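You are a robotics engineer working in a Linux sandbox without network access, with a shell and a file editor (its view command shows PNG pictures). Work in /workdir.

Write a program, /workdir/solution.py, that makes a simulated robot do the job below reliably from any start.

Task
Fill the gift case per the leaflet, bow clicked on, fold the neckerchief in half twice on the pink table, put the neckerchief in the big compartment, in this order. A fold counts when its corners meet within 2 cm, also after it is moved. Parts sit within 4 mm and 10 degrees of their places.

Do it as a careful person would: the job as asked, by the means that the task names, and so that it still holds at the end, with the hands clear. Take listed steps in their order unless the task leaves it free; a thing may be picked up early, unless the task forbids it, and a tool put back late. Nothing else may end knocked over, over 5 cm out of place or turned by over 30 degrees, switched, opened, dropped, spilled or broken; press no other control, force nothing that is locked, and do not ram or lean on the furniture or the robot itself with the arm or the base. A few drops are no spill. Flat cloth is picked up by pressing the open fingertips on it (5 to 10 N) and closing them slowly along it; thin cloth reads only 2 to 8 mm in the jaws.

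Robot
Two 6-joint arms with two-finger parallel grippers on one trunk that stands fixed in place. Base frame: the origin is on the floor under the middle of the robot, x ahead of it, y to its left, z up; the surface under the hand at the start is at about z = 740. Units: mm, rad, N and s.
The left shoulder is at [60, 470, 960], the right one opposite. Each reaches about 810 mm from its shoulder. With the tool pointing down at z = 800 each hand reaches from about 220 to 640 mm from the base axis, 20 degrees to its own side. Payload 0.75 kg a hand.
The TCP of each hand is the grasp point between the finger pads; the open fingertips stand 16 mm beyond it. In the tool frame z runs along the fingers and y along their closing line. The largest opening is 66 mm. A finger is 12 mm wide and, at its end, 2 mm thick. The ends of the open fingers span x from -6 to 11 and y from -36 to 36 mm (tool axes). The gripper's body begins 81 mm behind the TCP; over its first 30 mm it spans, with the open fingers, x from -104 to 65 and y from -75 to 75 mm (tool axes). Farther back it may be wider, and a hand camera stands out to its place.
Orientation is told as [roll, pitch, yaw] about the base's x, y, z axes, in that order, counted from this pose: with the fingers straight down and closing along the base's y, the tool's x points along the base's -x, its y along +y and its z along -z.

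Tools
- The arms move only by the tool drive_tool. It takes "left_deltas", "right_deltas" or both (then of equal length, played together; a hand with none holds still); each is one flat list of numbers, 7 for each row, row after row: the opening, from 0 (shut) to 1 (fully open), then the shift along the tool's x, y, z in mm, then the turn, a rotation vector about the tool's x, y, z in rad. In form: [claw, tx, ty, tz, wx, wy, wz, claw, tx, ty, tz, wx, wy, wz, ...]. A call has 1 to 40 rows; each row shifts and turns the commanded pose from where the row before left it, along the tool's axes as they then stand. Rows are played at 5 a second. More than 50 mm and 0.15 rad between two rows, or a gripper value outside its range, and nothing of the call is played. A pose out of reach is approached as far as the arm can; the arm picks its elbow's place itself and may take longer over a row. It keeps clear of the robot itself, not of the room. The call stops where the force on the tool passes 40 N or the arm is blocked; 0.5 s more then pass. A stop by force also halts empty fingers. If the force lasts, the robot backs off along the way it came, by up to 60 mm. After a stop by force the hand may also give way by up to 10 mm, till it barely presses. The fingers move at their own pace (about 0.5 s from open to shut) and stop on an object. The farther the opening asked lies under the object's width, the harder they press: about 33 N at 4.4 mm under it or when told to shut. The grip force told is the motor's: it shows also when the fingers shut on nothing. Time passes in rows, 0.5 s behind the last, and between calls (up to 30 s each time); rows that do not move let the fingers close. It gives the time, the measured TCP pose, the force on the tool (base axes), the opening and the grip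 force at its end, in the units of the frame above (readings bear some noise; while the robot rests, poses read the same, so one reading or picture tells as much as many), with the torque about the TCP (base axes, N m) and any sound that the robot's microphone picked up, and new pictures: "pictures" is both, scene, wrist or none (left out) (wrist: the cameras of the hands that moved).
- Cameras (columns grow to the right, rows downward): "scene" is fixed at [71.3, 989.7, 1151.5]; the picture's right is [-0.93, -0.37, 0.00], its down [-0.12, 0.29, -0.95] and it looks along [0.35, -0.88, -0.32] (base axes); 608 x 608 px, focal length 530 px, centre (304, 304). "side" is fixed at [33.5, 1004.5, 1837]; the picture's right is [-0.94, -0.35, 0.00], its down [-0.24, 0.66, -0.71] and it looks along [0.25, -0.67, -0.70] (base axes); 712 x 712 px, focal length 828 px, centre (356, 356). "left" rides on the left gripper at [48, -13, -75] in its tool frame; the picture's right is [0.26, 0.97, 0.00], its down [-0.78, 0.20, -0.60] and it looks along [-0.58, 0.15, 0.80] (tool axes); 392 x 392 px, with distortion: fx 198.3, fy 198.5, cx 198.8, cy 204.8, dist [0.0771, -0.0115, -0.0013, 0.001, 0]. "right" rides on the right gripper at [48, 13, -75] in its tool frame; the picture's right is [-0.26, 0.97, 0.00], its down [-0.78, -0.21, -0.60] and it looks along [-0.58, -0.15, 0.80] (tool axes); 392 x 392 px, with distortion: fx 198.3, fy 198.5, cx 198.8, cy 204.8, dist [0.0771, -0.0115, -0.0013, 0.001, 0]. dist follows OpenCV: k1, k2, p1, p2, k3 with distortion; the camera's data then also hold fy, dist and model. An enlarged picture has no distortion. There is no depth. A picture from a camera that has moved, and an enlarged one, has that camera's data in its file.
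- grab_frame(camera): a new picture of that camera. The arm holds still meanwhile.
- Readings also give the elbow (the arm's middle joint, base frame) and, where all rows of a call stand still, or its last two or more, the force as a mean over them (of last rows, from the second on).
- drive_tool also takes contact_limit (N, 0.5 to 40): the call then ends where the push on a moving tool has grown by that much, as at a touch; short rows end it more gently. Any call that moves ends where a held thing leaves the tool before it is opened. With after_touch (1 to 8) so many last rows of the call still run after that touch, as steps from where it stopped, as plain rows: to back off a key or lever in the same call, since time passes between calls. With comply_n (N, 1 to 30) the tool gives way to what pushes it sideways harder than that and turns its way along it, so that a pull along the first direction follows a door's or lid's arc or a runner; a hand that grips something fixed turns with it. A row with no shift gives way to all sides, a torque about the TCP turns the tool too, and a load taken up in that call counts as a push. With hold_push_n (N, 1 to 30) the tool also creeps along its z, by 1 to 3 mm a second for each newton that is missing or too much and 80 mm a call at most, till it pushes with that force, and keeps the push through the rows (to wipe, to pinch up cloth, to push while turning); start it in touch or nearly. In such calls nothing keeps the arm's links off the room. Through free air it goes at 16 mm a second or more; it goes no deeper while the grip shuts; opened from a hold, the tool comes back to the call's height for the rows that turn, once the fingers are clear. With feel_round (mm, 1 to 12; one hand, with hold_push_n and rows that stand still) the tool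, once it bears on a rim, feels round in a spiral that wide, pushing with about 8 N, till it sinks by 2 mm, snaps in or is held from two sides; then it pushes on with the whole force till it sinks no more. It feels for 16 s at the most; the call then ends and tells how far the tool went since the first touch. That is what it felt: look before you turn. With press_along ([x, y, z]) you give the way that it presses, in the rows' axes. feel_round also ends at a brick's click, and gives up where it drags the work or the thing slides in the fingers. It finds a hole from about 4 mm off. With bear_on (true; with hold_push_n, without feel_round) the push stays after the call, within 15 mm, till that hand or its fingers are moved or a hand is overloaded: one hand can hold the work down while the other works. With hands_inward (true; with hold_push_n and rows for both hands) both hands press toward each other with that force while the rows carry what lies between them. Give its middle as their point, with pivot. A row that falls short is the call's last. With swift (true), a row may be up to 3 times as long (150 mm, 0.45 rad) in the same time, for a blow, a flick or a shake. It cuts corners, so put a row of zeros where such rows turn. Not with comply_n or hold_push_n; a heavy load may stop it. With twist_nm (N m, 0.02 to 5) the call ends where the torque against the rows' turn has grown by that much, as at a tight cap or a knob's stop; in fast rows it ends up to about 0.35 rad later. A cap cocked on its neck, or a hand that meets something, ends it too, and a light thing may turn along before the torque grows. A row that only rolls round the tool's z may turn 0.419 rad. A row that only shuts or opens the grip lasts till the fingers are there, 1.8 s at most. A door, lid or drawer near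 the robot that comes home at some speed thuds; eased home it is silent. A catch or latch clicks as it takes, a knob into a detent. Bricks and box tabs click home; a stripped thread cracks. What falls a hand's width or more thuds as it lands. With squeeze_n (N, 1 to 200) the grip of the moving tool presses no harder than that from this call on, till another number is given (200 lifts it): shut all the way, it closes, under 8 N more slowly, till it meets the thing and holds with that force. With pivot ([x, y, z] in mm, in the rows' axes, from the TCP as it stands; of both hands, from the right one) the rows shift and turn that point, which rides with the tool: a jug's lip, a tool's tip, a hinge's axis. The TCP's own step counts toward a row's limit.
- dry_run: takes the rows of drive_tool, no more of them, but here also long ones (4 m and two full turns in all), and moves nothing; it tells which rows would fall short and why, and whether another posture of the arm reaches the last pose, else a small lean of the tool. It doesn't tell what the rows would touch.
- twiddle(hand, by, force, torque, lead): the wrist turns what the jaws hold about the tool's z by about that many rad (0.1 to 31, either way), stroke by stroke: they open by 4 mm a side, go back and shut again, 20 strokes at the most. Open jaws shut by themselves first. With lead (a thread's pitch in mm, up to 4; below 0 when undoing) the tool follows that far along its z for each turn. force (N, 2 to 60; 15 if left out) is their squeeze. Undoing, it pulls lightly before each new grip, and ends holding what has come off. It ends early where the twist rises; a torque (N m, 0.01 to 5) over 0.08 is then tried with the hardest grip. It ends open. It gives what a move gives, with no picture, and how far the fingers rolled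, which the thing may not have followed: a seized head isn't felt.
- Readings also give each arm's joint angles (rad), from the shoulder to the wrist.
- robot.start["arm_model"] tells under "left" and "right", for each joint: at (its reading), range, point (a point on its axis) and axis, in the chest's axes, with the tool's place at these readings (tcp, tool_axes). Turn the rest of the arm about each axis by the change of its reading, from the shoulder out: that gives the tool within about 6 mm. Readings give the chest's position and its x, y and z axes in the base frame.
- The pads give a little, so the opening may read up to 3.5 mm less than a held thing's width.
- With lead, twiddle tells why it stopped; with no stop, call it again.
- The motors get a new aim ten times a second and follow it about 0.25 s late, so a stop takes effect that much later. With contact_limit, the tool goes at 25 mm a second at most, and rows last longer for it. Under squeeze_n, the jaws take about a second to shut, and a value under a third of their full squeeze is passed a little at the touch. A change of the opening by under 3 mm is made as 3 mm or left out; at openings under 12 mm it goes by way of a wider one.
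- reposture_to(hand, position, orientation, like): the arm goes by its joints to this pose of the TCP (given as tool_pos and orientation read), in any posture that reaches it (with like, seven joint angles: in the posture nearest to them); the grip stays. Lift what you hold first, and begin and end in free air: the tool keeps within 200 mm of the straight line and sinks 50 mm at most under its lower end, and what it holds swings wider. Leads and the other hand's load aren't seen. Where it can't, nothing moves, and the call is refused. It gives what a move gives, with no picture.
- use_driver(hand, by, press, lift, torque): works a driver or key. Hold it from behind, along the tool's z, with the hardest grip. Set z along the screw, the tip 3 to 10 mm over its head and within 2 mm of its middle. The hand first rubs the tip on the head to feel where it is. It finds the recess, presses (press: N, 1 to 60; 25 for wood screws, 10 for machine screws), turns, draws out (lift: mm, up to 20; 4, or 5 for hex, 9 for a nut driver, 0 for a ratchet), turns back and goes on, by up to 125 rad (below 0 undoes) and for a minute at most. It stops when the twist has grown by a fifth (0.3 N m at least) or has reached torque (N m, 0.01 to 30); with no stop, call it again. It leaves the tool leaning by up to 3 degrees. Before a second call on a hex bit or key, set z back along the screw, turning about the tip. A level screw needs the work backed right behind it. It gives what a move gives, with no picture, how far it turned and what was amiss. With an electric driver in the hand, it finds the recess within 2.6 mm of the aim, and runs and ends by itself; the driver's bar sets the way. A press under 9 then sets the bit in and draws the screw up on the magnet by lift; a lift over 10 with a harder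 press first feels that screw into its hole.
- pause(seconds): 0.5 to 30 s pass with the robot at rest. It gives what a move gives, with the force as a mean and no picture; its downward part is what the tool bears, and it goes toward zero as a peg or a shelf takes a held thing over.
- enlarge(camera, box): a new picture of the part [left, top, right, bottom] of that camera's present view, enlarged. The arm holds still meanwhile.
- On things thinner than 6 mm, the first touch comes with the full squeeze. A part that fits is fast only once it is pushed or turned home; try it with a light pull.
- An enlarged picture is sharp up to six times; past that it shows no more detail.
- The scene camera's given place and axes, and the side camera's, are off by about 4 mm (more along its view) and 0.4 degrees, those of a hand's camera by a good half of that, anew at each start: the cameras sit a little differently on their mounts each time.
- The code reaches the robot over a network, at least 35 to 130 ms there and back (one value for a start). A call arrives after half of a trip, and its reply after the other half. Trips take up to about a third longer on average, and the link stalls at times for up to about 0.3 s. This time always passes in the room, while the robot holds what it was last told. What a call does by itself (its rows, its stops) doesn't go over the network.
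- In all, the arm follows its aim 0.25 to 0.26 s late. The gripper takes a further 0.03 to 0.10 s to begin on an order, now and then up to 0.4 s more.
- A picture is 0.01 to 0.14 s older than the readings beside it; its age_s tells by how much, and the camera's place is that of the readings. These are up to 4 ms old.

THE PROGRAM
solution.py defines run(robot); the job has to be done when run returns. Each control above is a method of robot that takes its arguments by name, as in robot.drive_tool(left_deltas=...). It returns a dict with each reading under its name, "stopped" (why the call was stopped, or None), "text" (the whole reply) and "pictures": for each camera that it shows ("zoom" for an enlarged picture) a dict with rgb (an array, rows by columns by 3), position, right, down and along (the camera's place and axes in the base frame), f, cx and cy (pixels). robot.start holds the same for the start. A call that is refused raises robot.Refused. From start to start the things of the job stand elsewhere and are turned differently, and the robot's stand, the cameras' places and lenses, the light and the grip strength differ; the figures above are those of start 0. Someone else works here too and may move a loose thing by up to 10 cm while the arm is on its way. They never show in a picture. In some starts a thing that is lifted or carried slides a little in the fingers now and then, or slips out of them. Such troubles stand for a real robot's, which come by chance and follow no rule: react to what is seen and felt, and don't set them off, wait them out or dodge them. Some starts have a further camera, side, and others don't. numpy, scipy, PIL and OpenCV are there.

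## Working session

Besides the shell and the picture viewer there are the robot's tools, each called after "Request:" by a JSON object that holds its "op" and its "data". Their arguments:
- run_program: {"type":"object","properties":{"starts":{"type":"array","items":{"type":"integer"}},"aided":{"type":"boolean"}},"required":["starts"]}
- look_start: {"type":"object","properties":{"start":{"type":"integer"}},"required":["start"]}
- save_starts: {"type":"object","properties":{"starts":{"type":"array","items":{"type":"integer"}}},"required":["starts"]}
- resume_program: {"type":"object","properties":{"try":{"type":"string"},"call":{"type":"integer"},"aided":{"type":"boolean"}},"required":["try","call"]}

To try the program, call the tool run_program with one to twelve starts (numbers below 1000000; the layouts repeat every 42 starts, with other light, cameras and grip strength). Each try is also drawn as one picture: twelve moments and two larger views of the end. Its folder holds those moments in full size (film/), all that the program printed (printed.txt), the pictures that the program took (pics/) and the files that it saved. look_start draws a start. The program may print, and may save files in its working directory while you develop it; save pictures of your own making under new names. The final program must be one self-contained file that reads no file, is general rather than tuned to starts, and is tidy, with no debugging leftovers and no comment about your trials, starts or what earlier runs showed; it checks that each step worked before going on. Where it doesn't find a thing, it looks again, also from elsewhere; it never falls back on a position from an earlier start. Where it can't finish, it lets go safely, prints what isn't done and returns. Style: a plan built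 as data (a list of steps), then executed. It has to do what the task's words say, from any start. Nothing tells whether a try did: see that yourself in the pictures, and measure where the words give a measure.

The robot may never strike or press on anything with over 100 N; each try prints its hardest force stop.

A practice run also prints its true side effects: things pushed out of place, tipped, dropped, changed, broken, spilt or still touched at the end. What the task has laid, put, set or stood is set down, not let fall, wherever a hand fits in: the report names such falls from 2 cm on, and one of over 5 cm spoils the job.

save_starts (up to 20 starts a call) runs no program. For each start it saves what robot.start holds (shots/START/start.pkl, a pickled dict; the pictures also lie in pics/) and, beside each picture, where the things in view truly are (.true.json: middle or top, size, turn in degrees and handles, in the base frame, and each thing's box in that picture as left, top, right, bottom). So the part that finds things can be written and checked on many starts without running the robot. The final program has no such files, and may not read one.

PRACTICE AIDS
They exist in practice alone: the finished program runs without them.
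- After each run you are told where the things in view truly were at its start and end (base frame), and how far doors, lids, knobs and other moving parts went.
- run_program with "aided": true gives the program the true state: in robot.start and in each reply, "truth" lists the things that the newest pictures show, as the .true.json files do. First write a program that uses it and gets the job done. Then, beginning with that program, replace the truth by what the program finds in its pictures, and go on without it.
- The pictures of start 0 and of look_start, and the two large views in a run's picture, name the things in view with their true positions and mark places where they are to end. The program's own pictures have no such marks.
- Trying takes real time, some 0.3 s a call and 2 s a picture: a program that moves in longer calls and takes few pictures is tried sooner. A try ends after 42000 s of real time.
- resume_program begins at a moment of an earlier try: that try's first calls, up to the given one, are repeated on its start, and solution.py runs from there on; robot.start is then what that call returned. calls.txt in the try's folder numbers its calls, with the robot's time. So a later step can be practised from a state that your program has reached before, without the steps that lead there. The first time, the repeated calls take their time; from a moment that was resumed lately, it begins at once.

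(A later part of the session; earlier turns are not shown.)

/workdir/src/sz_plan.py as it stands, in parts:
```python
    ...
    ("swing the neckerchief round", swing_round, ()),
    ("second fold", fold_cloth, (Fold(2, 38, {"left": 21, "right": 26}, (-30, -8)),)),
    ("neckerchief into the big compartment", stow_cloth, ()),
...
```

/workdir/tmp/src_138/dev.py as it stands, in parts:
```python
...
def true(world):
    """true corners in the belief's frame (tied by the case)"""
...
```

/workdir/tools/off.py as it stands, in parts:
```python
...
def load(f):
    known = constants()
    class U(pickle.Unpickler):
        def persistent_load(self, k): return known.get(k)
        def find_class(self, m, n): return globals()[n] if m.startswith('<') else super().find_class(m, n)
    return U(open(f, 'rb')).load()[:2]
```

```bash
cd /workdir; sed -i 's/(-30, -8)/(-28, -8)/' src/sz_plan.py; cat src/s2_shapes.py | sed -n 60,155p; cat src/s8_parts.py
```

```text
            hull = ConvexHull(points)
            _, firsts, faces = np.unique(hull.equations.round(5) + 0.0, axis=0, return_index=True,
                                         return_inverse=True)
            faces = faces.ravel() + len(planes)
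            self.first_planes.append(len(planes))
            planes += list(hull.equations[firsts])
            for (face, corner), other in np.ndenumerate(hull.neighbors):
                if faces[face] < faces[other]:
                    ends = np.delete(hull.simplices[face], corner) + first_point
                    edges.append([*ends, faces[face], faces[other], solid])
            first_point += len(points)
        self.planes, self.edges = np.array(planes), np.array(edges)

    def distances(self, points):
        """From each point to each solid; negative inside, too small off its corners."""
        return np.maximum.reduceat(points @ self.planes[:, :3].T + self.planes[:, 3], self.first_planes, 1)

    def cast(self, origin, rays):
        """How far each ray goes till it meets a solid, and which one that is."""
        slopes = rays @ self.planes[:, :3].T + 1e-12
        reach = -(self.planes[:, :3] @ origin + self.planes[:, 3]) / slopes
        enter = np.maximum.reduceat(np.where(slopes < 0, reach, -np.inf), self.first_planes, 1)
        leave = np.minimum.reduceat(np.where(slopes > 0, reach, np.inf), self.first_planes, 1)
        enter[(enter >= leave) | (enter <= 0)] = np.inf
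        return enter.min(1), enter.argmin(1)


def centred(x, y, z):
    return block((-x / 2, x / 2), (-y / 2, y / 2), (-z / 2, z / 2))


def sheet(length, width):
    return Shape([(centred(length, width, 1.1) + 0.55 * UP, "purple")])


def bottle(liquid, cap):
    return Shape([(turned([(19, -45), (19, 12.5), (12, 20)]), liquid),
                  (turned([(12.4, 20), (12.4, 42.5), (11.7, 44.3), (10, 45)]), cap)])


def petal(profile, width, eighths):
    """A flat solid from (radius, height) pairs, turned by so many eighths of a circle."""
    return apply(yawed(eighths * np.pi / 4), [(r, y, z) for r, z in profile for y in (-width / 2, width / 2)])


def fingers(opening):
    """Both fingers in the tool frame."""
    blade = np.vstack([block((-0.65, 9.7), (0, 0.25), (16,)), block((20.1,), (3.7, 22.5), (-35,)),
                       block((-25.9,), (7, 11), (-55,))])
    knuckle = np.vstack([block((21.4 + 7.1 * np.cos(a),), (9.6, 25), (-48.8 + 7.1 * np.sin(a),))
                         for a in np.radians([-10, 20, 50, 80, 110, 150, 200])])
    root = np.vstack([block((28.2,), (9.1, 26), (-49.8,)), block((-29,), (6, 25), (-55, -70)),
                      block((23,), (9.1, 27), (-70,))])
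    return Shape([((points + (0, opening / 2, 0)) * (1, side, 1), colour) for side in (1, -1)
                  for points, colour in ((blade, "black"), (knuckle, "black"), (root, None))])


# The case's frame lies on the table under its middle; x points to the wall with pin and clip.
FLOOR, RIM, PIN_X, CLIP_Y = 6.0, 36.0, 138.6, -60.0
CASE = Shape([(block((-135, 135), (-100, 100), (0, FLOOR)), "cream"),
              (wall((-142, -135), (-107, 107), RIM, 2.5), "wood"), (wall((135, 142), (-107, 107), RIM, 2.5), "wood"),
              (wall((-142, 142), (-107, -100), RIM, 2.5), "wood"), (wall((-142, 142), (100, 107), RIM, 2.5), "wood"),
              (turned([(2.5, RIM), (2.5, 43), (1.5, 44)], (PIN_X, 0), 12), "gold"),
              (block((135, 142), (-89, -31), (RIM, 50)), "gold")]
             + [(block((-135, -131), (y + 2.4 * s, y + 5.4 * s), (FLOOR, 34)), "wood")
                for y in (-50, 0, 50) for s in (1, -1)]
             + [(block((-79 + 2.9 * s, -79 + 5.9 * s), (96 * end, 100 * end), (FLOOR, 34)), "wood")
                for end in (1, -1) for s in (1, -1)])
LONG_RACK = Shape([(block((-110, 110), (-18, 18), (0, 18)), "rack")])
SHORT_RACK = Shape([(block((-34, 34), (-66, 66), (0, 18)), "rack")])
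LEVELS = {CASE: FLOOR, LONG_RACK: 18, SHORT_RACK: 18}  # where a part that falls on them comes to rest
LEAFLET = Shape([(np.vstack([block((0, 5), (-210, 210), (0,)), block((122, 127), (-210, 210), (265,))]), "paper"),
                 (np.vstack([block((8, 193), (-170, 170), (0,)), block((118,), (-170, 170), (230,))]), None)])
LEAFLET_FOOT = Shape([(block((0, 16), (-210, 210), (0, 10)), "paper")])
TABLE = Shape([(block((205, 955), (-900, 900), (TABLE_Z - 40, TABLE_Z)), "table")])
STAND = Shape([(block((-300, 160), (-700, 700), (760, 840)), None)])

# Each loose part's frame lies in its middle.
LONG_DIVIDER = Shape([(centred(199, 5, 38), "ply")]
                     + [(block((x - 5.4, x + 5.4), (2.5 * face, 6.5 * face), (-19, 9)), "wood")
                        for x in (-50, 0, 50) for face in (1, -1)])
SHORT_DIVIDER = Shape([(centred(53, 4, 38), "ply")])
CLOTH = sheet(340, 340)
CARD = Shape([(centred(50, 2, 42), "card")])
BOW = Shape([(turned([(8.1, -12), (8.1, 0)]), "red")]
            + [(petal([(3, 1.5), (12.5, -1.9), (16.5, -0.4), (19.2, 2.6), (17.8, 5), (13.4, 4.7)], 8.2, k), "red")
               for k in range(8)]
            + [(petal([(3, 0), (14.4, 0.4), (15.4, 9.6), (13.9, 13), (7.8, 14.8), (0, 9.8)], 0.6, k + 0.5), "red")
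               for k in range(8)])

# The rail that the fingers run on, and the arm's bulk, by the link that carries it.
RAIL = block((-20, 20), (-75, 75), (-70, -85, -100))
ARM_SHAPES = {1: Shape([(block((-35, 35), (-50, 50), (-120, 80)), None), (block((-20, 20), (-25, 25), (0, 300)), None)]),
              3: Shape([(block((-28, 28), (-48, 48), (-25, 110)), None), (block((-24, 24), (-30, 30), (110, 315)), None)]),
              5: Shape([(block((-33, 33), (-80, 80), (-102, -70)), None), (block((-28, 28), (-32, 32), (-205, -102)), None),
                        (block((-118, -25), (-26, 26), (-148, -97)), None), (block((49, 70), (-25, 25), (-102, -76)), None)])}


# ---------------------------------------------------------------------------------------------
# The parts and how they are found
# ---------------------------------------------------------------------------------------------

QUARTER = np.pi / 2


def spins(count, span=2 * np.pi):
    return np.arange(count) * span / count


class Kind:
    """A sort of part.  It is held across its y axis, with the fingertips at the grip.

    A plate that lies flat is first taken by its edges: (width, turn of the hand, places along its x).
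    A printed part bears writing so far over its middle, and none as far the other way.
    """

    def __init__(self, name, shape, colour, symmetry, width, grip, squeeze,
                 rocking=0.002, edges=None, writing=0, fall=QUARTER):
        self.name, self.shape, self.colour, self.symmetry = name, shape, colour, symmetry
        self.width, self.grip, self.squeeze, self.edges, self.writing = width, grip, squeeze, edges, writing
        self.slip = np.array([1, 0.05 + 5 * rocking, 1, rocking, 0.025 + rocking, rocking])
        self.standing, self.lying = (raised(turn, -apply(turn, shape.points)[:, 2].min())
                                     for turn in (np.eye(4), frame(turn=(fall, 0, 0))))

    def lies_flat(self, pose):
        return bool(self.edges) and abs(pose[2, 1]) > 0.85

    def width_in(self, held):
        """How wide the part is between the fingers, given its pose in the hand."""
        return self.edges[0] if self.lies_flat(held) else self.width


LONG = Kind("long divider", LONG_DIVIDER, "ply", 2, 5, (22, 0, 2), 30, edges=(38, 0, (65, -65, 75, -75, 85, -85)))
SHORT = Kind("short divider", SHORT_DIVIDER, "ply", 2, 4, (0, 0, 2), 30, edges=(53, QUARTER, (0,)))
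GREETING = Kind("greeting card", CARD, "card", 2, 2, (0, 0, 3), 30, edges=(50, QUARTER, (0,)), writing=13)
SOAP = Kind("soap box", Shape([(centred(38, 38, 78), "green")]), "green", 4, 38, (0, 0, 15), 12, writing=-22.5)
INCENSE = Kind("incense box", Shape([(centred(38, 38, 78), "blue")]), "blue", 4, 38, (0, 0, 15), 12, writing=-22.5)
ROSE = Kind("rose water bottle", bottle("rose", "gold"), "rose", 24, 24.8, (0, 0, 25), 25)
AMBER = Kind("amber oil bottle", bottle("amber", "black"), "amber", 24, 24.8, (0, 0, 25), 25)
RIBBON = Kind("red bow", BOW, "red", 8, 38, (0, 0, -5), 25, rocking=0.04, fall=0.84)


# Fingertip places (ahead of the case, aside from it, height) and turns of the hand.
LOOKOUTS = ((-50, 40, 930, -0.2), (-120, -10, 865, -1.5), (40, 210, 980, -1.6), (50, 420, 990, -1.5),
            (-130, 250, 920, -1.0), (-60, 260, 980, 0.4))


def look_round(world, arm):
    """Views of this arm's half of the table; the case and the fingers in them calibrate the arm."""
    sign, case, views = np.sign(SHOULDERS[arm.side][1]), world.case.pose(), []
    make_way(world, arm)
    arm.grip = FULL_OPENING
    for x, y, z, yaw in LOOKOUTS:
        travel(world, arm, within_reach(arm, hand_at((case[0, 3] + x, case[1, 3] + sign * y, z), sign * yaw)))
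        view = world.picture(arm.side)
        world.track(world.case, [view], np.zeros(6))
        world.fit([view], arm.hand)
        views.append(view.keep())
    return views


def find_case(world):
    views = [world.first_views[name] for name in world.fixed_cameras + list(world.arms)]
    world.case = world.add("gift case", CASE)
    facing_leaflet = np.radians(np.arange(-80, 81, 10))
    for _ in range(2):
        candidates = TableMap(views).find(CASE, ["cream", "wood"], np.eye(4), facing_leaflet, 2)
        if world.identify(world.case, views[:-2], candidates * 3, on_table(20, 0.12)):
            return
        for arm in world.arms.values():
            park(world, arm)
        views = [world.picture(name) for name in world.fixed_cameras + list(world.arms)]
    raise Trouble("the gift case is not to be seen")


def free_slots(world, part):
    """The rack slots that the part can stand in, as (rack, pose in it)."""
    row = (-54, -18, 18, 54)
    shape, offsets = {LONG: (LONG_RACK, [0]), SHORT: (SHORT_RACK, row), GREETING: (SHORT_RACK, row)}.get(part.kind, (0, ()))
    taken = [other.pose() for other in world.parts if other is not part and other in world.things]
    slots = [(rack, frame((0, y, FLOOR - part.shape.low[2]))) for rack in world.racks if rack.shape is shape for y in offsets]
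    return [(rack, pose) for rack, pose in slots if all(norm((rack.pose() @ pose - other)[:3, 3]) > 15 for other in taken)]


def colour_share(world, views, part, pose):
    """How much of the part's colour shows where it would be seen at that pose."""
    seen = []
    for view in views:
        outline = Outline(view, part.shape, pose, world.scene(part) + view.arms, 60)
        if len(outline):
            inside = outline.pixels - 1.8 * outline.normals
            seen += list(view.chance(inside[None], part.kind.colour, "table")[0])
    return np.sum(seen) / (len(seen) + 10)


def loose_candidates(table, kind, level):
    """Where a part of that kind may stand or lie at that level, as (score, pose)."""
    yaws = spins(36 // kind.symmetry, 2 * np.pi / kind.symmetry)
    standing = table.find(kind.shape, [kind.colour], kind.standing, yaws, 4, level)
    if kind.symmetry in (4, 8):
        standing += [(score, pose @ yawed(np.pi / kind.symmetry)) for score, pose in standing[:1]]
    lying = table.find(kind.shape, [kind.colour], kind.lying, spins(36), 6, level)
    return standing + [(0.8 * score, pose) for score, pose in lying]


def find_part(world, part, table, levels=frozenset(LEVELS.values())):
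    """Searches the racks' slots, the whole table top and what lies at the given levels over it."""
    kind = part.kind
    taken = [other.pose()[:3, 3] for other in world.parts if other is not part and other in world.things]
    racked = [rack.pose() @ pose for rack, pose in free_slots(world, part)]
    racked = [(colour_share(world, table.views, part, pose) - 0.2, pose) for pose in racked]
    if racked and world.identify(part, table.views, [max(racked, key=lambda entry: entry[0])], on_table(1, 0.01)):
        return True
    loose = [(score, pose) for level in (0, *levels) for score, pose in loose_candidates(table, kind, level)
             if all(norm(pose[:2, 3] - place[:2]) > 20 for place in taken)
             and any(distance(arm, pose) < 780 for arm in world.arms.values())]
    return world.identify(part, table.views, loose, on_table(5, 0.3 if kind.symmetry == 4 else 0.12))


def read_writing(part, view):
    """Tells the top of a fallen part from its bottom."""
    pose, writing = part.pose(), part.kind.writing
    if writing and abs(pose[2, 1]) > 0.85:
        strip = block(np.arange(-10, 10, 0.5), [part.shape.high[1] * pose[2, 1]], np.arange(-2, 2, 0.5))
        right, wrong = (sample(view.rgb, view.project(apply(pose, strip + height * UP))[None])[..., 1].std()
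                        for height in (writing, -writing))
        note("WRITING", right, wrong)  # DEV
        if wrong > 1.5 * right:
            part.put(None, pose @ frame(turn=(0, np.pi, 0)), on_table(2, 0.05))
            raise Trouble("it lies the other way round")


def survey(world):
    world.racks, world.parts, world.things = [], [], []
    find_case(world)
    views = [world.first_views[name] for name in world.fixed_cameras]
    for side in ("right", "left"):
        views += look_round(world, world.arms[side])
    views[:len(world.fixed_cameras)] = [world.picture(name) for name in world.fixed_cameras]
    take_stock(world, views)


def search_for_parts(world):
    """Looks round again for the parts that have gone missing."""
    for side in ("left", "right"):
        missing = [part for part in world.parts if part not in world.things]
        if missing:
            views = look_round(world, world.arms[side]) + [world.picture(name) for name in world.fixed_cameras]
            table = TableMap(views, world.scene()[2:])
            for part in missing:
                find_part(world, part, table)


def take_stock(world, views):
    table = TableMap(views, world.scene()[2:])
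    for name, shape, colour, yaws, spread in (("leaflet", LEAFLET, "paper", np.radians(np.arange(-40, 41, 4)), 15),
                                              ("long rack", LONG_RACK, "rack", spins(18, np.pi), 6),
                                              ("short rack", SHORT_RACK, "rack", spins(18, np.pi), 6),
                                              ("neckerchief", CLOTH, "purple", spins(15, QUARTER), 8)):
        node = world.add(name, shape)
        if shape is CLOTH:
            world.cloth, node.layers = node, 1
        candidates = table.find(LEAFLET_FOOT if shape is LEAFLET else shape, [colour], np.eye(4), yaws)
        if not world.identify(node, views, candidates, on_table(spread, 0.08)):
            note("MISSING", name)  # DEV
            continue
        if colour == "rack":
            world.racks.append(node)
        table = TableMap(views, world.scene()[2:])
        node.loosen(on_table(0.5, 0.003))
    for kind in (SOAP, INCENSE, ROSE, AMBER, RIBBON, SHORT, SHORT, SHORT, GREETING, LONG):
        part = world.add(kind.name, kind.shape)
        part.kind, part.place = kind, None
        world.parts.append(part)
        find_part(world, part, table, levels=())
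    compare(world)  # DEV
```

```bash
cd /workdir; cat src/s7_routes.py; sed -n 1,330p src/s9_assembly.py
```

```text
# ---------------------------------------------------------------------------------------------
# Finding a way
# ---------------------------------------------------------------------------------------------

class Room:
    """What one arm has to keep clear of."""

    def __init__(self, world, arm, ignore=(), alone=False):
        self.arm = arm
        solids = [(shape, np.eye(4)) for shape in (TABLE, STAND) if shape not in ignore]
        solids += [(node.shape, node.pose()) for node in world.things if node not in ignore and node is not arm.held]
        if not alone:
            solids += world.other(arm).shapes()
        self.solids = [(shape, inv(pose)) for shape, pose in solids]

    def gap(self, points, enough=30.0):
        gap = enough
        for shape, inverse in self.solids:
            local = apply(inverse, points)
            local = local[((local > shape.low - gap) & (local < shape.high + gap)).all(1)]
            if len(local):
                gap = min(gap, shape.distances(local).min())
        return gap

    def arm_gap(self, pose):
        return self.gap(arm_points(self.arm, pose))


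def arm_points(arm, pose):
    """Points on the forearm and on the hand's body."""
    frames = link_frames(arm.side, joints_for(arm.side, pose))
    return np.vstack([apply(frames[link], points) for link, points in ARM_POINTS.items()])


def finger_points(opening):
    return FINGER_POINTS + np.sign(FINGER_POINTS) * (0, opening / 2 - 10, 0)


def distance(arm, pose):
    return norm((pose[:3, 3] - SHOULDERS[arm.side])[:2])


def within_reach(arm, pose):
    """The pose, shifted level towards or away from the shoulder as little as it takes."""
    outwards = unit((pose[:3, 3] - LINKS[5, 2] * pose[:3, 2] - SHOULDERS[arm.side]) * (1, 1, 0))
    for shift in sorted(range(-400, 200, 5), key=abs):
        if arm.reaches(frame(outwards * shift) @ pose):
            return frame(outwards * shift) @ pose
    raise Trouble("out of reach")


def route(arm, goal, load, height, tuck):
    """Poses that lift the load to the height, swing it over, tucked in by so many mm, and lower it."""
    def lifted(pose):
        return raised(pose, max(0, TABLE_Z + height - apply(pose, load)[:, 2].min()))

    start = arm.pose()
    ends = [within_reach(arm, lifted(pose)) for pose in (start, goal)]
    first, last = (joints_for(arm.side, pose) for pose in ends)
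    count = int(max(norm(ends[1][:3, 3] - ends[0][:3, 3]) / 35, abs(last - first).max() / 0.13, tuck / 12)) + 1
    swing = []
    for share in np.arange(1, count) / count:
        pose = link_frames(arm.side, first + (last - first) * share)[-1]
        inwards = unit((SHOULDERS[arm.side] - pose[:3, 3]) * (1, 1, 0))
        swing.append(within_reach(arm, lifted(frame(inwards * tuck * np.sin(np.pi * share)) @ pose)))
    return line(start, ends[0], 22) + swing + ends[1:] + line(ends[1], goal, 18)


def travel(world, arm, goal):
    """Takes the hand to the goal, over and round whatever is in the way."""
    room, load = Room(world, arm), finger_points(max(arm.grip, arm.tool.opening))
    if arm.held:
        load = np.r_[load, apply(arm.held.local(), surface_points(arm.held.shape, 12))]

    def clearance(pose):
        return min(room.gap(apply(pose, load)), room.arm_gap(pose))

    wanted, routes = min(14, clearance(arm.pose()) - 1, clearance(goal) - 1), []
    lowest = 0 if norm((goal - arm.pose())[:2, 3]) < 20 else 62
    for tuck, height in itertools.product((0, 70, 140), (lowest, 90, 118, 170)):
        poses = route(arm, goal, load, height, tuck)
        routes.append((min(map(clearance, poses)), poses))
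        if routes[-1][0] >= wanted:
            break
    gap, poses = max(routes, key=lambda entry: entry[0])
    if gap < min(wanted, 3) - 2:
        raise Trouble("no free way for the arm")
    arm.follow([arm.tool.readings_at(pose) for pose in poses])


def park(world, arm):
    rest = hand_at(SHOULDERS[arm.side] * (1, 1.25, 1) + (250, 0, 0), 0)
    if norm(arm.pose()[:3, 3] - rest[:3, 3]) > 60:
        travel(world, arm, rest)


def make_way(world, arm):
    if not world.other(arm).held:
        park(world, world.other(arm))


# ---------------------------------------------------------------------------------------------
# Filling the case
# ---------------------------------------------------------------------------------------------

class Place:
    """Where a part belongs in the case, or rests in another holder.

    The way in leads through the given offsets from there (x, y, z and, if need be, a roll), with the
    hand stirring by so many mm along x and y.
    """

    def __init__(self, local, way, stir=(0, 0), clicks=False, holder=None):
        self.local, self.way = local, np.array(way, float)
        self.stir, self.clicks, self.holder, self.height = stir, clicks, holder, way[0][2] + 5

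    def pose(self, world, x=0, y=0, z=0, roll=0):
        return (self.holder or world.case).pose() @ frame((x, y, z), (roll, 0, 0)) @ self.local

    def offsets(self):
        pace = 0.5 if any(self.stir) else 4.0
        steps = np.vstack([np.linspace(a, b, int((a - b)[2] / pace) + 2)[1:] for a, b in zip(self.way, self.way[1:])])
        angles = np.arange(len(steps) - 2)
        steps[:-2, :2] += np.c_[np.cos(angles), np.sin(angles)] * self.stir
        return steps


def strain(arm, pose, lift):
    """How awkward a pose is for the arm; infinite if it, or the pose so much higher, is out of reach."""
    lean = np.arccos(np.clip(-pose[2, 2], -1, 1))
    if lean > 1.25:
        return np.inf
    leeway = arm.leeway(pose)
    if leeway < 0.04 or not arm.reaches(raised(pose, lift)):
        return np.inf
    return lean + 0.05 / leeway + abs(arm.tool.readings_at(pose)) @ (0, 0, 0, 0.1, 0, 0.08)


def best_turn(room, kind, pose, grasp, slack, lift):
    """Of the tool poses that the part's symmetry allows for a grasp: (cost, pose) of the best."""
    options = [pose @ yawed(angle) @ grasp for angle in spins(kind.symmetry)]
    best, points = (np.inf, None), finger_points(kind.width_in(inv(grasp)) + slack)
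    for cost, option in sorted(((strain(room.arm, o, lift), o) for o in options), key=lambda entry: entry[0]):
        if cost >= best[0]:
            break
        gap = min(room.gap(apply(option, points), 15), room.arm_gap(option) - 6)
        if gap > 1 and cost + 2 / gap < best[0]:
            best = cost + 2 / gap, option
    return best


def plan_grasp(world, part, goal, lift):
    """The best (arm, tool pose) to take a part so that it can be set down at the goal."""
    kind, start, best = part.kind, part.pose(), (np.inf, None, None)
    for arm in [arm for arm in world.arms.values() if not arm.held]:
        room, later = (Room(world, arm, [part], alone) for alone in (not world.other(arm).held, True))
        for tilt in np.radians(sorted(range(-150, 151, 5), key=abs)):
            grasp = hand_at(kind.grip, 0, -tilt)
            leans = [np.arccos(np.clip(-(pose @ grasp)[2, 2], -1, 1)) for pose in (start, goal) if pose[2, 2] > 0.9]
            if sum(leans) < best[0]:
                setting = best_turn(later, kind, goal, grasp, 8, lift)[0]
                if setting < best[0]:
                    taking, pose = best_turn(room, kind, start, grasp, 18, 25)
                    if setting + taking < best[0]:
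                        best = setting + taking, arm, pose
    note("PLAN", part.name, best[0])  # DEV
    return best[1:]


def plan_edge_grasp(world, part):
    """The best (arm, tool pose) to take a plate that lies flat."""
    kind, options = part.kind, [(np.inf, None, None)]
    for arm in world.arms.values():
        room = Room(world, arm, [part, TABLE], alone=True)
        for x, flip, lean in itertools.product(kind.edges[2], spins(2), np.linspace(-0.6, 0.6, 9)):
            grasp = inv(kind.lying) @ on_top(hand_at((x, 0, 0), kind.edges[1] + flip, lean), 2)
            cost, pose = best_turn(room, kind, part.pose(), grasp, 18, 25)
            options.append((cost, arm, pose))
    return min(options, key=lambda option: option[0])[1:]


def around(node, margin):
    low, high = node.shape.low - margin, node.shape.high + margin
    return apply(node.pose(), block(*zip(low, high)))


def sight_landmarks(world, arm, views):
    """Brings the case, and with it the arm's calibration, up to date."""
    world.track(world.case, views, on_table(0.8, 0.006))
    for node in world.racks + [part for part in world.parts if part.place and part.kind in (LONG, SHORT)]:
        world.fit(views, node, 0.55)
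    if not arm.held:
        world.fit([view for view in views if view.camera.name == arm.side], arm.hand, 0.55)


def check_loose_parts(world, views):
    """Finds those parts again that have been moved."""
    gone = [part for part in world.parts if part in world.things and not part.parent
            and world.fit(views, part, np.inf) < UNSEEN - 0.05]
    if gone:
        note("GONE", [part.name for part in gone])  # DEV
        for part in gone:
            world.forget(part)
        table = TableMap(views, world.scene()[2:])
        for part in gone:
            find_part(world, part, table)


def take(world, part, arm, pose):
    """Picks the part up with the hand at that pose, or takes it over from the other hand."""
    if arm is None:
        if not part.parent:
            world.forget(part)
        raise Trouble("no way to grasp it")
    note("take", part.name, arm.side, np.degrees(joints_for(arm.side, pose)), np.degrees(np.arccos(-pose[2, 2])))  # DEV
    kind, grasp, giver = part.kind, inv(part.pose()) @ pose, world.other(arm)
    width, back = kind.width_in(inv(grasp)), unit(UP - pose[2, 1] * pose[:3, 1])
    clear = ((apply(part.pose(), part.shape.points) - apply(pose, FINGERTIP)) @ back).max() + 14
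    make_way(world, arm)
    arm.grip = min(width + 18, FULL_OPENING)
    travel(world, arm, within_reach(arm, frame(back * max(clear + 25, TABLE_Z + 135 - pose[2, 3])) @ pose))
    views = world.pictures(arm)
    sight_landmarks(world, arm, views)
    check_loose_parts(world, views)
    if part not in world.things or norm((part.pose() @ grasp - pose)[:3, 3]) > 8:
        raise Trouble("it has been moved")
    travel(world, arm, within_reach(arm, frame(back * clear) @ pose))
    views = world.pictures(arm, around(part, 25))
    sight_landmarks(world, arm, views)
    if not world.track(part, views, (1.5, 1.5, 1.5, 0.03, 0.03, 0.02) if giver.held else on_table(2, 0.05)):
        world.forget(part)
        raise Trouble("it is not where it was")
    compare(world, [part.name])  # DEV
    if not giver.held:
        read_writing(part, views[-1])
    if norm(turn_of(inv(pose) @ part.pose() @ grasp)) > 0.2 or norm((part.pose() @ grasp - pose)[:3, 3]) > 10:
        raise Trouble("it has been moved")
    pose = part.pose() @ grasp
    arm.settle(frame(back * (clear - 9)) @ pose, 1.6)
    arm.settle(pose, 1.5, height=1.5)
    if kind.lies_flat(part.pose()):
        arm.move(raised(pose, -3), step=3)
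        arm.push(-3 * UP)
    arm.set_grip(0, squeeze_n=kind.squeeze)
    note("gripped", arm.tool.opening, arm.squeeze, arm.force)  # DEV
    if abs(arm.tool.opening - width + 1) > 4.5 or arm.tool.opening < 0.3:
        arm.set_grip(min(width + 18, FULL_OPENING))
        arm.move(within_reach(arm, frame(back * clear) @ pose))
        raise Trouble("the fingers missed it")
    held = inv(grasp)
    held[[0, 2], 3] = (inv(arm.pose()) @ part.pose())[[0, 2], 3]
    part.put(arm.tool, held, kind.slip + (0.5, 0.25, 0.5, 0.013, 0.015, 0.013))
    part.place, arm.held = None, part
    if giver.held:
        giver.held = None
        giver.set_grip(FULL_OPENING)
        giver.move(giver.pose() @ frame((0, 0, -50)))
        park(world, giver)
    else:
        arm.move(raised(arm.pose(), 20))


def hold_out(world, arm):
    """Turns a plate that is held by its edges half way up, so that the other hand can take it by its faces."""
    grasp = inv(arm.held.local())

    def cost(pose):
        return strain(arm, pose @ grasp, 40) + sum(strain(world.other(arm), pose @ hand_at((0, 0, 0), yaw), 40)
                                                   for yaw in spins(2))

    offers = [frame((340, 0, TABLE_Z + 160), (0, 0, yaw)) @ frame(turn=(roll, 0, 0))
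              for yaw in spins(18) for roll in (0.78, -0.78)]
    travel(world, arm, min(offers, key=cost) @ grasp)


def sight_held(world, arm, place):
    """Measures the held part and its place together."""
    part = arm.held
    views = world.pictures(arm, np.r_[around(part, 5), apply(place.pose(world), centred(70, 70, 30))])
    sight_landmarks(world, arm, views)
    if arm.tool.opening < 0.3 or not world.track(part, views, part.kind.slip):
        raise Trouble("it is not in the hand")
    note("held", world.belief.mean[part.slots] * [1, 1, 1, 57, 57, 57])  # DEV
    compare(world, [part.name])  # DEV


def misfit(world, part, place):
    """How far the part is off its place: (shift, angle)."""
    pose = inv(place.pose(world)) @ part.pose()
    turns = spins(120 if part.kind.symmetry > 8 else part.kind.symmetry)
    return place.local[:3, :3] @ pose[:3, 3], min(norm(turn_of(yawed(angle) @ pose)) for angle in turns)


def insert(world, arm, place):
    """One try at leading the held part into its place; tells whether it is in."""
    part, kind = arm.held, arm.held.kind
    pose = best_turn(Room(world, arm), kind, place.pose(world), inv(part.local()), 8, place.height)[1]
    if pose is None:
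        raise Trouble("its place is out of reach")
    spin = inv(place.pose(world)) @ pose @ part.local()

    def tool_at(*offset):
        return place.pose(world, *offset) @ spin @ inv(part.local())

    def height():
        return misfit(world, part, place)[0][2]

    travel(world, arm, within_reach(arm, tool_at(0, 0, place.height + 6)))
    sight_held(world, arm, place)
    arm.settle(tool_at(*place.way[0]), point=part.local()[:3, 3])
    arm.heard = ""
    arm.follow([arm.tool.readings_at(tool_at(*offset)) for offset in place.offsets()])
    note("entered", (arm.pose() - tool_at(*place.way[-1]))[:3, 3], arm.force)  # DEV
    entered = height() < place.way[-1, 2] + 4.5
    if entered:
        sight_held(world, arm, place)
        shift, angle = misfit(world, part, place)
        note("misfit", shift, np.degrees(angle))  # DEV
        if any(place.stir):
            entered = norm(shift[:2]) < 3 and shift[2] < place.way[-1, 2] + 5 and angle * part.shape.radius < 4
        else:
            arm.settle(tool_at(0, 0, 3), 1.0, part.local()[:3, 3])
    if entered:
        arm.move(tool_at(0, 0, -1.5), step=4)
        note("down", (arm.pose() - tool_at(0, 0, 0))[:3, 3], arm.force, arm.heard)  # DEV
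        entered = height() < 4
    if place.clicks:
        for force in (10, 16, 22, 28, 34):
            if entered and not arm.heard:
                arm.push(-force * UP)
                note("push", force, height(), arm.force, arm.heard)  # DEV
        entered = bool(arm.heard)
        arm.move(raised(arm.pose(), 0.5))
    if not entered:
        note("RETRY", part.name)  # DEV
        arm.move(within_reach(arm, raised(arm.pose(), place.height - height())), step=5)
    return entered


def withdraw(arm, opening, height):
    """Opens the fingers and draws them straight up, till their tips are at that height."""
    arm.set_grip(min(opening, FULL_OPENING))
    arm.move(within_reach(arm, raised(arm.pose(), max(0, height - apply(arm.pose(), FINGER_POINTS)[:, 2].min()))))


def seat(world, arm, place):
    """Sets the held part into the place, lets go and measures where it has ended; in doubt, from a second spot too."""
    part, spread = arm.held, (1.5, 1.5, 1.5, 0.02, 0.02, 0.02)
    if not any(insert(world, arm, place) for _ in range(5)):
        raise Trouble("it does not go in")
    width, arm.held = part.kind.width_in(part.local()), None
    part.put(None, part.pose(), spread)
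    withdraw(arm, width + 9, around(part, 0)[:, 2].max() + 15)
    parent, released = None if place.holder else world.case, part.pose()
    for _ in range(2):
        views = world.pictures(arm, around(part, 30))
        sight_landmarks(world, arm, views)
        part.put(parent, inv(parent.pose()) @ released if parent else released, np.zeros(6))
        seen = world.track(part, views, spread)
        shift, angle = misfit(world, part, place)
        note("SEATED", part.name[:5], seen, shift, np.degrees(angle), "true", true_misfit(part, place))  # DEV
        if seen and norm(shift) < 3.3 and angle < 0.13:
            part.place = parent and place
            return
        arm.grip = FULL_OPENING
        travel(world, arm, within_reach(arm, raised(arm.pose(), 30) @ yawed(-0.5 * np.sign(arm.tool.joints[5]))))
    if not seen:
        world.forget(part)


def resting_places(world, arm):
    """Free rack slots and spots on the table where the held part could be set down."""
    part, room = arm.held, Room(world, arm, alone=True)
    for rack, pose in free_slots(world, part):
        yield Place(pose, [(0, 0, 16), (0, 0, 5)], (1.5, 1.5), holder=rack)
    ground = world.add("table", None)
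    circle = turned([(r, TABLE_Z + 14) for r in np.arange(0, part.shape.high[0] + 60, 15)])
    spots = block(np.arange(290, 560, 20), world.case.pose()[1, 3] + np.arange(-300, 460, 20), [0])
    for spot in sorted(spots, key=lambda spot: abs(norm((spot - SHOULDERS[arm.side])[:2]) - 430)):
        if room.gap(circle + spot) > 10:
            for stance, yaw in itertools.product((part.kind.standing, raised(part.kind.lying, 3)), spins(16)):
                yield Place(frame(spot + TABLE_Z * UP, (0, 0, yaw)) @ stance, [(0, 0, 16), (0, 0, 9)], holder=ground)


def let_go(world):
    """Sets down what the hands hold, and takes them clear."""
    put_cloth_down(world)
    for arm in world.arms.values():
        part = arm.held
        if part and arm.tool.opening < max(0.3, part.kind.width_in(part.local()) - 6):
            world.forget(part)
            part = arm.held = None
        if part:
            make_way(world, arm)
            room = Room(world, arm)
            place = next((place for place in resting_places(world, arm)
                          if best_turn(room, part.kind, place.pose(world), inv(part.local()), 8, 30)[0] < 3), None)
            if place is None:
                raise Trouble("there is no room to set it down")
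            seat(world, arm, place)
        elif arm.tip()[2] < TABLE_Z + 105:
            withdraw(arm, arm.tool.opening + 10, TABLE_Z + 110)
        if not arm.in_step and not arm.held:
            arm.resync()


def fit_part(world, kind, place):
    """Fetches a part of that kind and sets it into the place."""
    parts = [part for part in world.parts if part.kind is kind and not part.place]
    if not any(part in world.things for part in parts):
        search_for_parts(world)
    parts = [part for part in parts if part in world.things]
    if not parts:
        raise Trouble("it is not to be seen")
    part = min(parts, key=lambda part: (kind.lies_flat(part.pose()), norm(misfit(world, part, place)[0])))
    if kind.lies_flat(part.pose()):
        arm, pose = plan_edge_grasp(world, part)
        take(world, part, arm, pose)
        hold_out(world, arm)
    arm, pose = plan_grasp(world, part, place.pose(world), place.height)
    if arm is None and not part.parent:
        take(world, part, *plan_grasp(world, part, part.pose(), 25))
        raise Trouble("it lay awkwardly, and is set down elsewhere first")
    take(world, part, arm, pose)
    seat(world, arm, place)
    if not part.place:
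        raise Trouble("it does not sit right")
```

```bash
cd /workdir; ls -d runs/*start33 runs/*start10 runs/*start52 runs/*start75 2>/dev/null; python3 - <<'E'
import json,glob,pickle
for f in glob.glob('shots/10/pics/000_side.true.json'):
    d=json.load(open(f)); d=d if isinstance(d,list) else d.get('things',d)
    for t in d: print(t['name'],t.get('centre') or t.get('middle') or t.get('top'),t.get('size'))
for d in glob.glob('runs/*start33')[-1:]:
    try:
        log=pickle.load(open(d+'/log.pkl','rb')); print([(t['name'][:9],t.get('centre')) for t in log[0][2]['truth']])
    except Exception as e: print(e)
E
cat tmp/y50.py; grep -E "PULLED|PLACE|STEP|TROUBLE" runs/147_start76/out.txt | head -30
```

```text
runs/015_start10
runs/138_start33
runs/140_start33
long divider [415.0, 102.0, 765.0] [199.0, 13.0, 38.0]
short divider [285.0, 233.0, 765.0] [4.0, 53.0, 38.0]
short divider [285.0, 197.0, 765.0] [4.0, 53.0, 38.0]
short divider [285.0, 161.0, 765.0] [4.0, 53.0, 38.0]
greeting card [285.0, 269.0, 767.0] [50.0, 2.0, 42.0]
soap box [464.0, 252.0, 779.0] [38.0, 38.0, 78.0]
rose water bottle [325.0, 328.0, 785.0] [38.0, 38.0, 90.0]
amber oil bottle [576.0, 120.0, 785.0] [38.0, 38.0, 90.0]
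incense box [530.0, 369.0, 779.0] [38.0, 38.0, 78.0]
red bow [555.0, 192.0, 752.0] [38.0, 38.0, 24.0]
neckerchief [455.0, -396.0, 740.0] None
pink table [580.0, -170.0, 740.0] [1290.0, 750.0]
big compartment [447.0, -55.0, 746.0] [196.0, 207.0]
gift case [415.0, -55.0, 765.0] [214.0, 284.0, 50.0]
[('long divi', [415.0, 102.0, 765.0]), ('short div', [285.0, 233.0, 765.0]), ('short div', [285.0, 197.0, 765.0]), ('short div', [285.0, 161.0, 765.0]), ('greeting ', [285.0, 269.0, 767.0]), ('soap box', [569.0, 161.0, 779.0]), ('rose wate', [471.0, 224.0, 785.0]), ('amber oil', [628.0, 270.0, 785.0]), ('incense b', [526.0, 416.0, 779.0]), ('red bow', [425.0, 370.0, 752.0]), ('neckerchi', [441.0, -384.0, 740.0]), ('pink tabl', None), ('big compa', None), ('gift case', [415.0, -55.0, 765.0])]
def main(robot):
    DEV.update(draw=False, checkpoints=True, shots=False)
    if abs(robot.start['left_tool_pos'][0] - 391.5) < 0.3 and abs(robot.start['left_tool_pos'][1] - 228.3) < 0.3:
        old = pull_case
        def patched(world, arm, handle, length):
            if handle[1]:
                y = world.case.pose()[1, 3] - 14
                return y > 8 and old(world, world.arms['right'], np.array([0, -103.5, 0]), max(y * 1.2, 13))
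            return old(world, arm, handle, length)
        globals()['pull_case'] = patched
    all_steps(robot)
342 STEP soap box
364 TROUBLE the arm was stopped
396 TROUBLE it lies the other way round
441 STEP amber oil bottle
476 STEP rose water bottle
496 TROUBLE the arm was stopped
534 TROUBLE it lay awkwardly, and is set down elsewhere first
591 STEP greeting card
621 STEP bow
659 STEP first fold
663 PLACE [ 286.  -152.2]
766 STEP swing the neckerchief round
788 STEP second fold
791 PLACE [ 286.  -152.2]
919 STEP neckerchief into the big compartment
1019 STEP neckerchief clear of the walls
```

Request:
{"op": "look_start", "data": {"start": 33}}

```text
time_s: 0.0
left_tool_pos: [312.3, 165.3, 1062.1]
left_orientation: [0.012, 0.01, -0.004]
left_ft_force: [-0.3, 0.5, 0.5]
left_torque: [-0.01, 0.02, -0.03]
left_opening: 65.9
left_finger_force: 0.2
left_joint angles: [0.878, 0.134, 0.0, 1.396, 0.0, 1.628, 0.874]
left_elbow: [123.0, 394.1, 1249.1]
right_tool_pos: [314.1, -160.3, 1032.5]
right_orientation: [-0.012, 0.012, 0.003]
right_ft_force: [0.0, 0.1, -0.4]
right_torque: [0.01, 0.0, 0.01]
right_opening: 65.9
right_finger_force: 0.1
right_joint angles: [0.883, 0.152, 0.0, 1.47, 0.002, 1.538, 0.878]
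right_elbow: [126.1, -389.0, 1247.1]
chest position: [-0.0, -0.0, 959.9]
chest axes: [[1.0, 0.0, 0.0], [0.0, 1.0, 0.0], [0.0, 0.0, 1.0]]
pictures: runs/154_start33/pics/000_scene.png, runs/154_start33/pics/000_right.png, runs/154_start33/pics/000_left.png, runs/154_start33/pics/000_side.png
```

```bash
cd /workdir; grep -E "PULLED|PLACE|TROUBLE|take (greet|red)" runs/149_start0/out.txt runs/146_start34/out.txt runs/150_start0/out.txt | cut -c1-170; grep -E "PULLED|STEP|TROUBLE" runs/140_start33/out.txt | cut -c1-120 | head -24; grep -n "SHOULDERS\b" src/s1*.py | head -3
```

```text
runs/149_start0/out.txt:82 PULLED [-22.   20.4   0. ] [-18.8  19.4   0.    1. ] 0.08
runs/149_start0/out.txt:85 PLACE [ 286.  -149.3]
runs/149_start0/out.txt:215 PLACE [ 286.  -149.3]
runs/146_start34/out.txt:81 PULLED [-22.   20.4   0. ] [-19.6  22.1   0.    1. ] 0.15
runs/146_start34/out.txt:96 PULLED [-30.   0.   0.] [-25.7   2.9   0.    1. ] 0.73
runs/146_start34/out.txt:422 take greeting card left [-14.   38.2 100.9  -9.   80.2  -9.1] 40.00
runs/146_start34/out.txt:461 take red bow left [ -22.3   19.8  132.4   23.5   36.4 -134.1] 15.00
runs/146_start34/out.txt:503 PLACE [ 286.  -145.2]
runs/146_start34/out.txt:640 PLACE [ 286.  -145.2]
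runs/150_start0/out.txt:85 PULLED [  0. -30.   0.] [ -3.  -24.9   0.    1. ] -0.16
runs/150_start0/out.txt:105 PULLED [-30.   0.   0.] [-26.6   5.3   0.    1. ] 0.66
runs/150_start0/out.txt:123 PULLED [  0. -12.   0.] [-1.  -7.7  0.   1. ] 0.73
runs/150_start0/out.txt:144 PULLED [-30.   0.   0.] [-18.8   1.2   0.    1. ] 1.13
runs/150_start0/out.txt:157 PULLED [-18.   0.   0.] [-5.1  1.6  0.   1. ] 1.31
runs/150_start0/out.txt:169 PULLED [-12.   0.   0.] [ 2.9 -0.   0.   1. ] 1.30
runs/150_start0/out.txt:479 take greeting card left [-16.4  29.4 116.5  -9.9  68.4  -9.7] 35.00
runs/150_start0/out.txt:514 take red bow left [-19.5  62.4  47.4   6.3  45.7 -14.2] 25.00
runs/150_start0/out.txt:555 PLACE [ 286.  -192.6]
runs/150_start0/out.txt:681 PLACE [ 286.  -192.6]
28:SHOULDERS = {"left": np.array([60.0, 470.0, 960.0]), "right": np.array([60.0, -470.0, 960.0])}
96:    frames = [frame(SHOULDERS[side])]
104:    wrist = pose[:3, 3] - LINKS[5, 2] * pose[:3, 2] - SHOULDERS[side]
```

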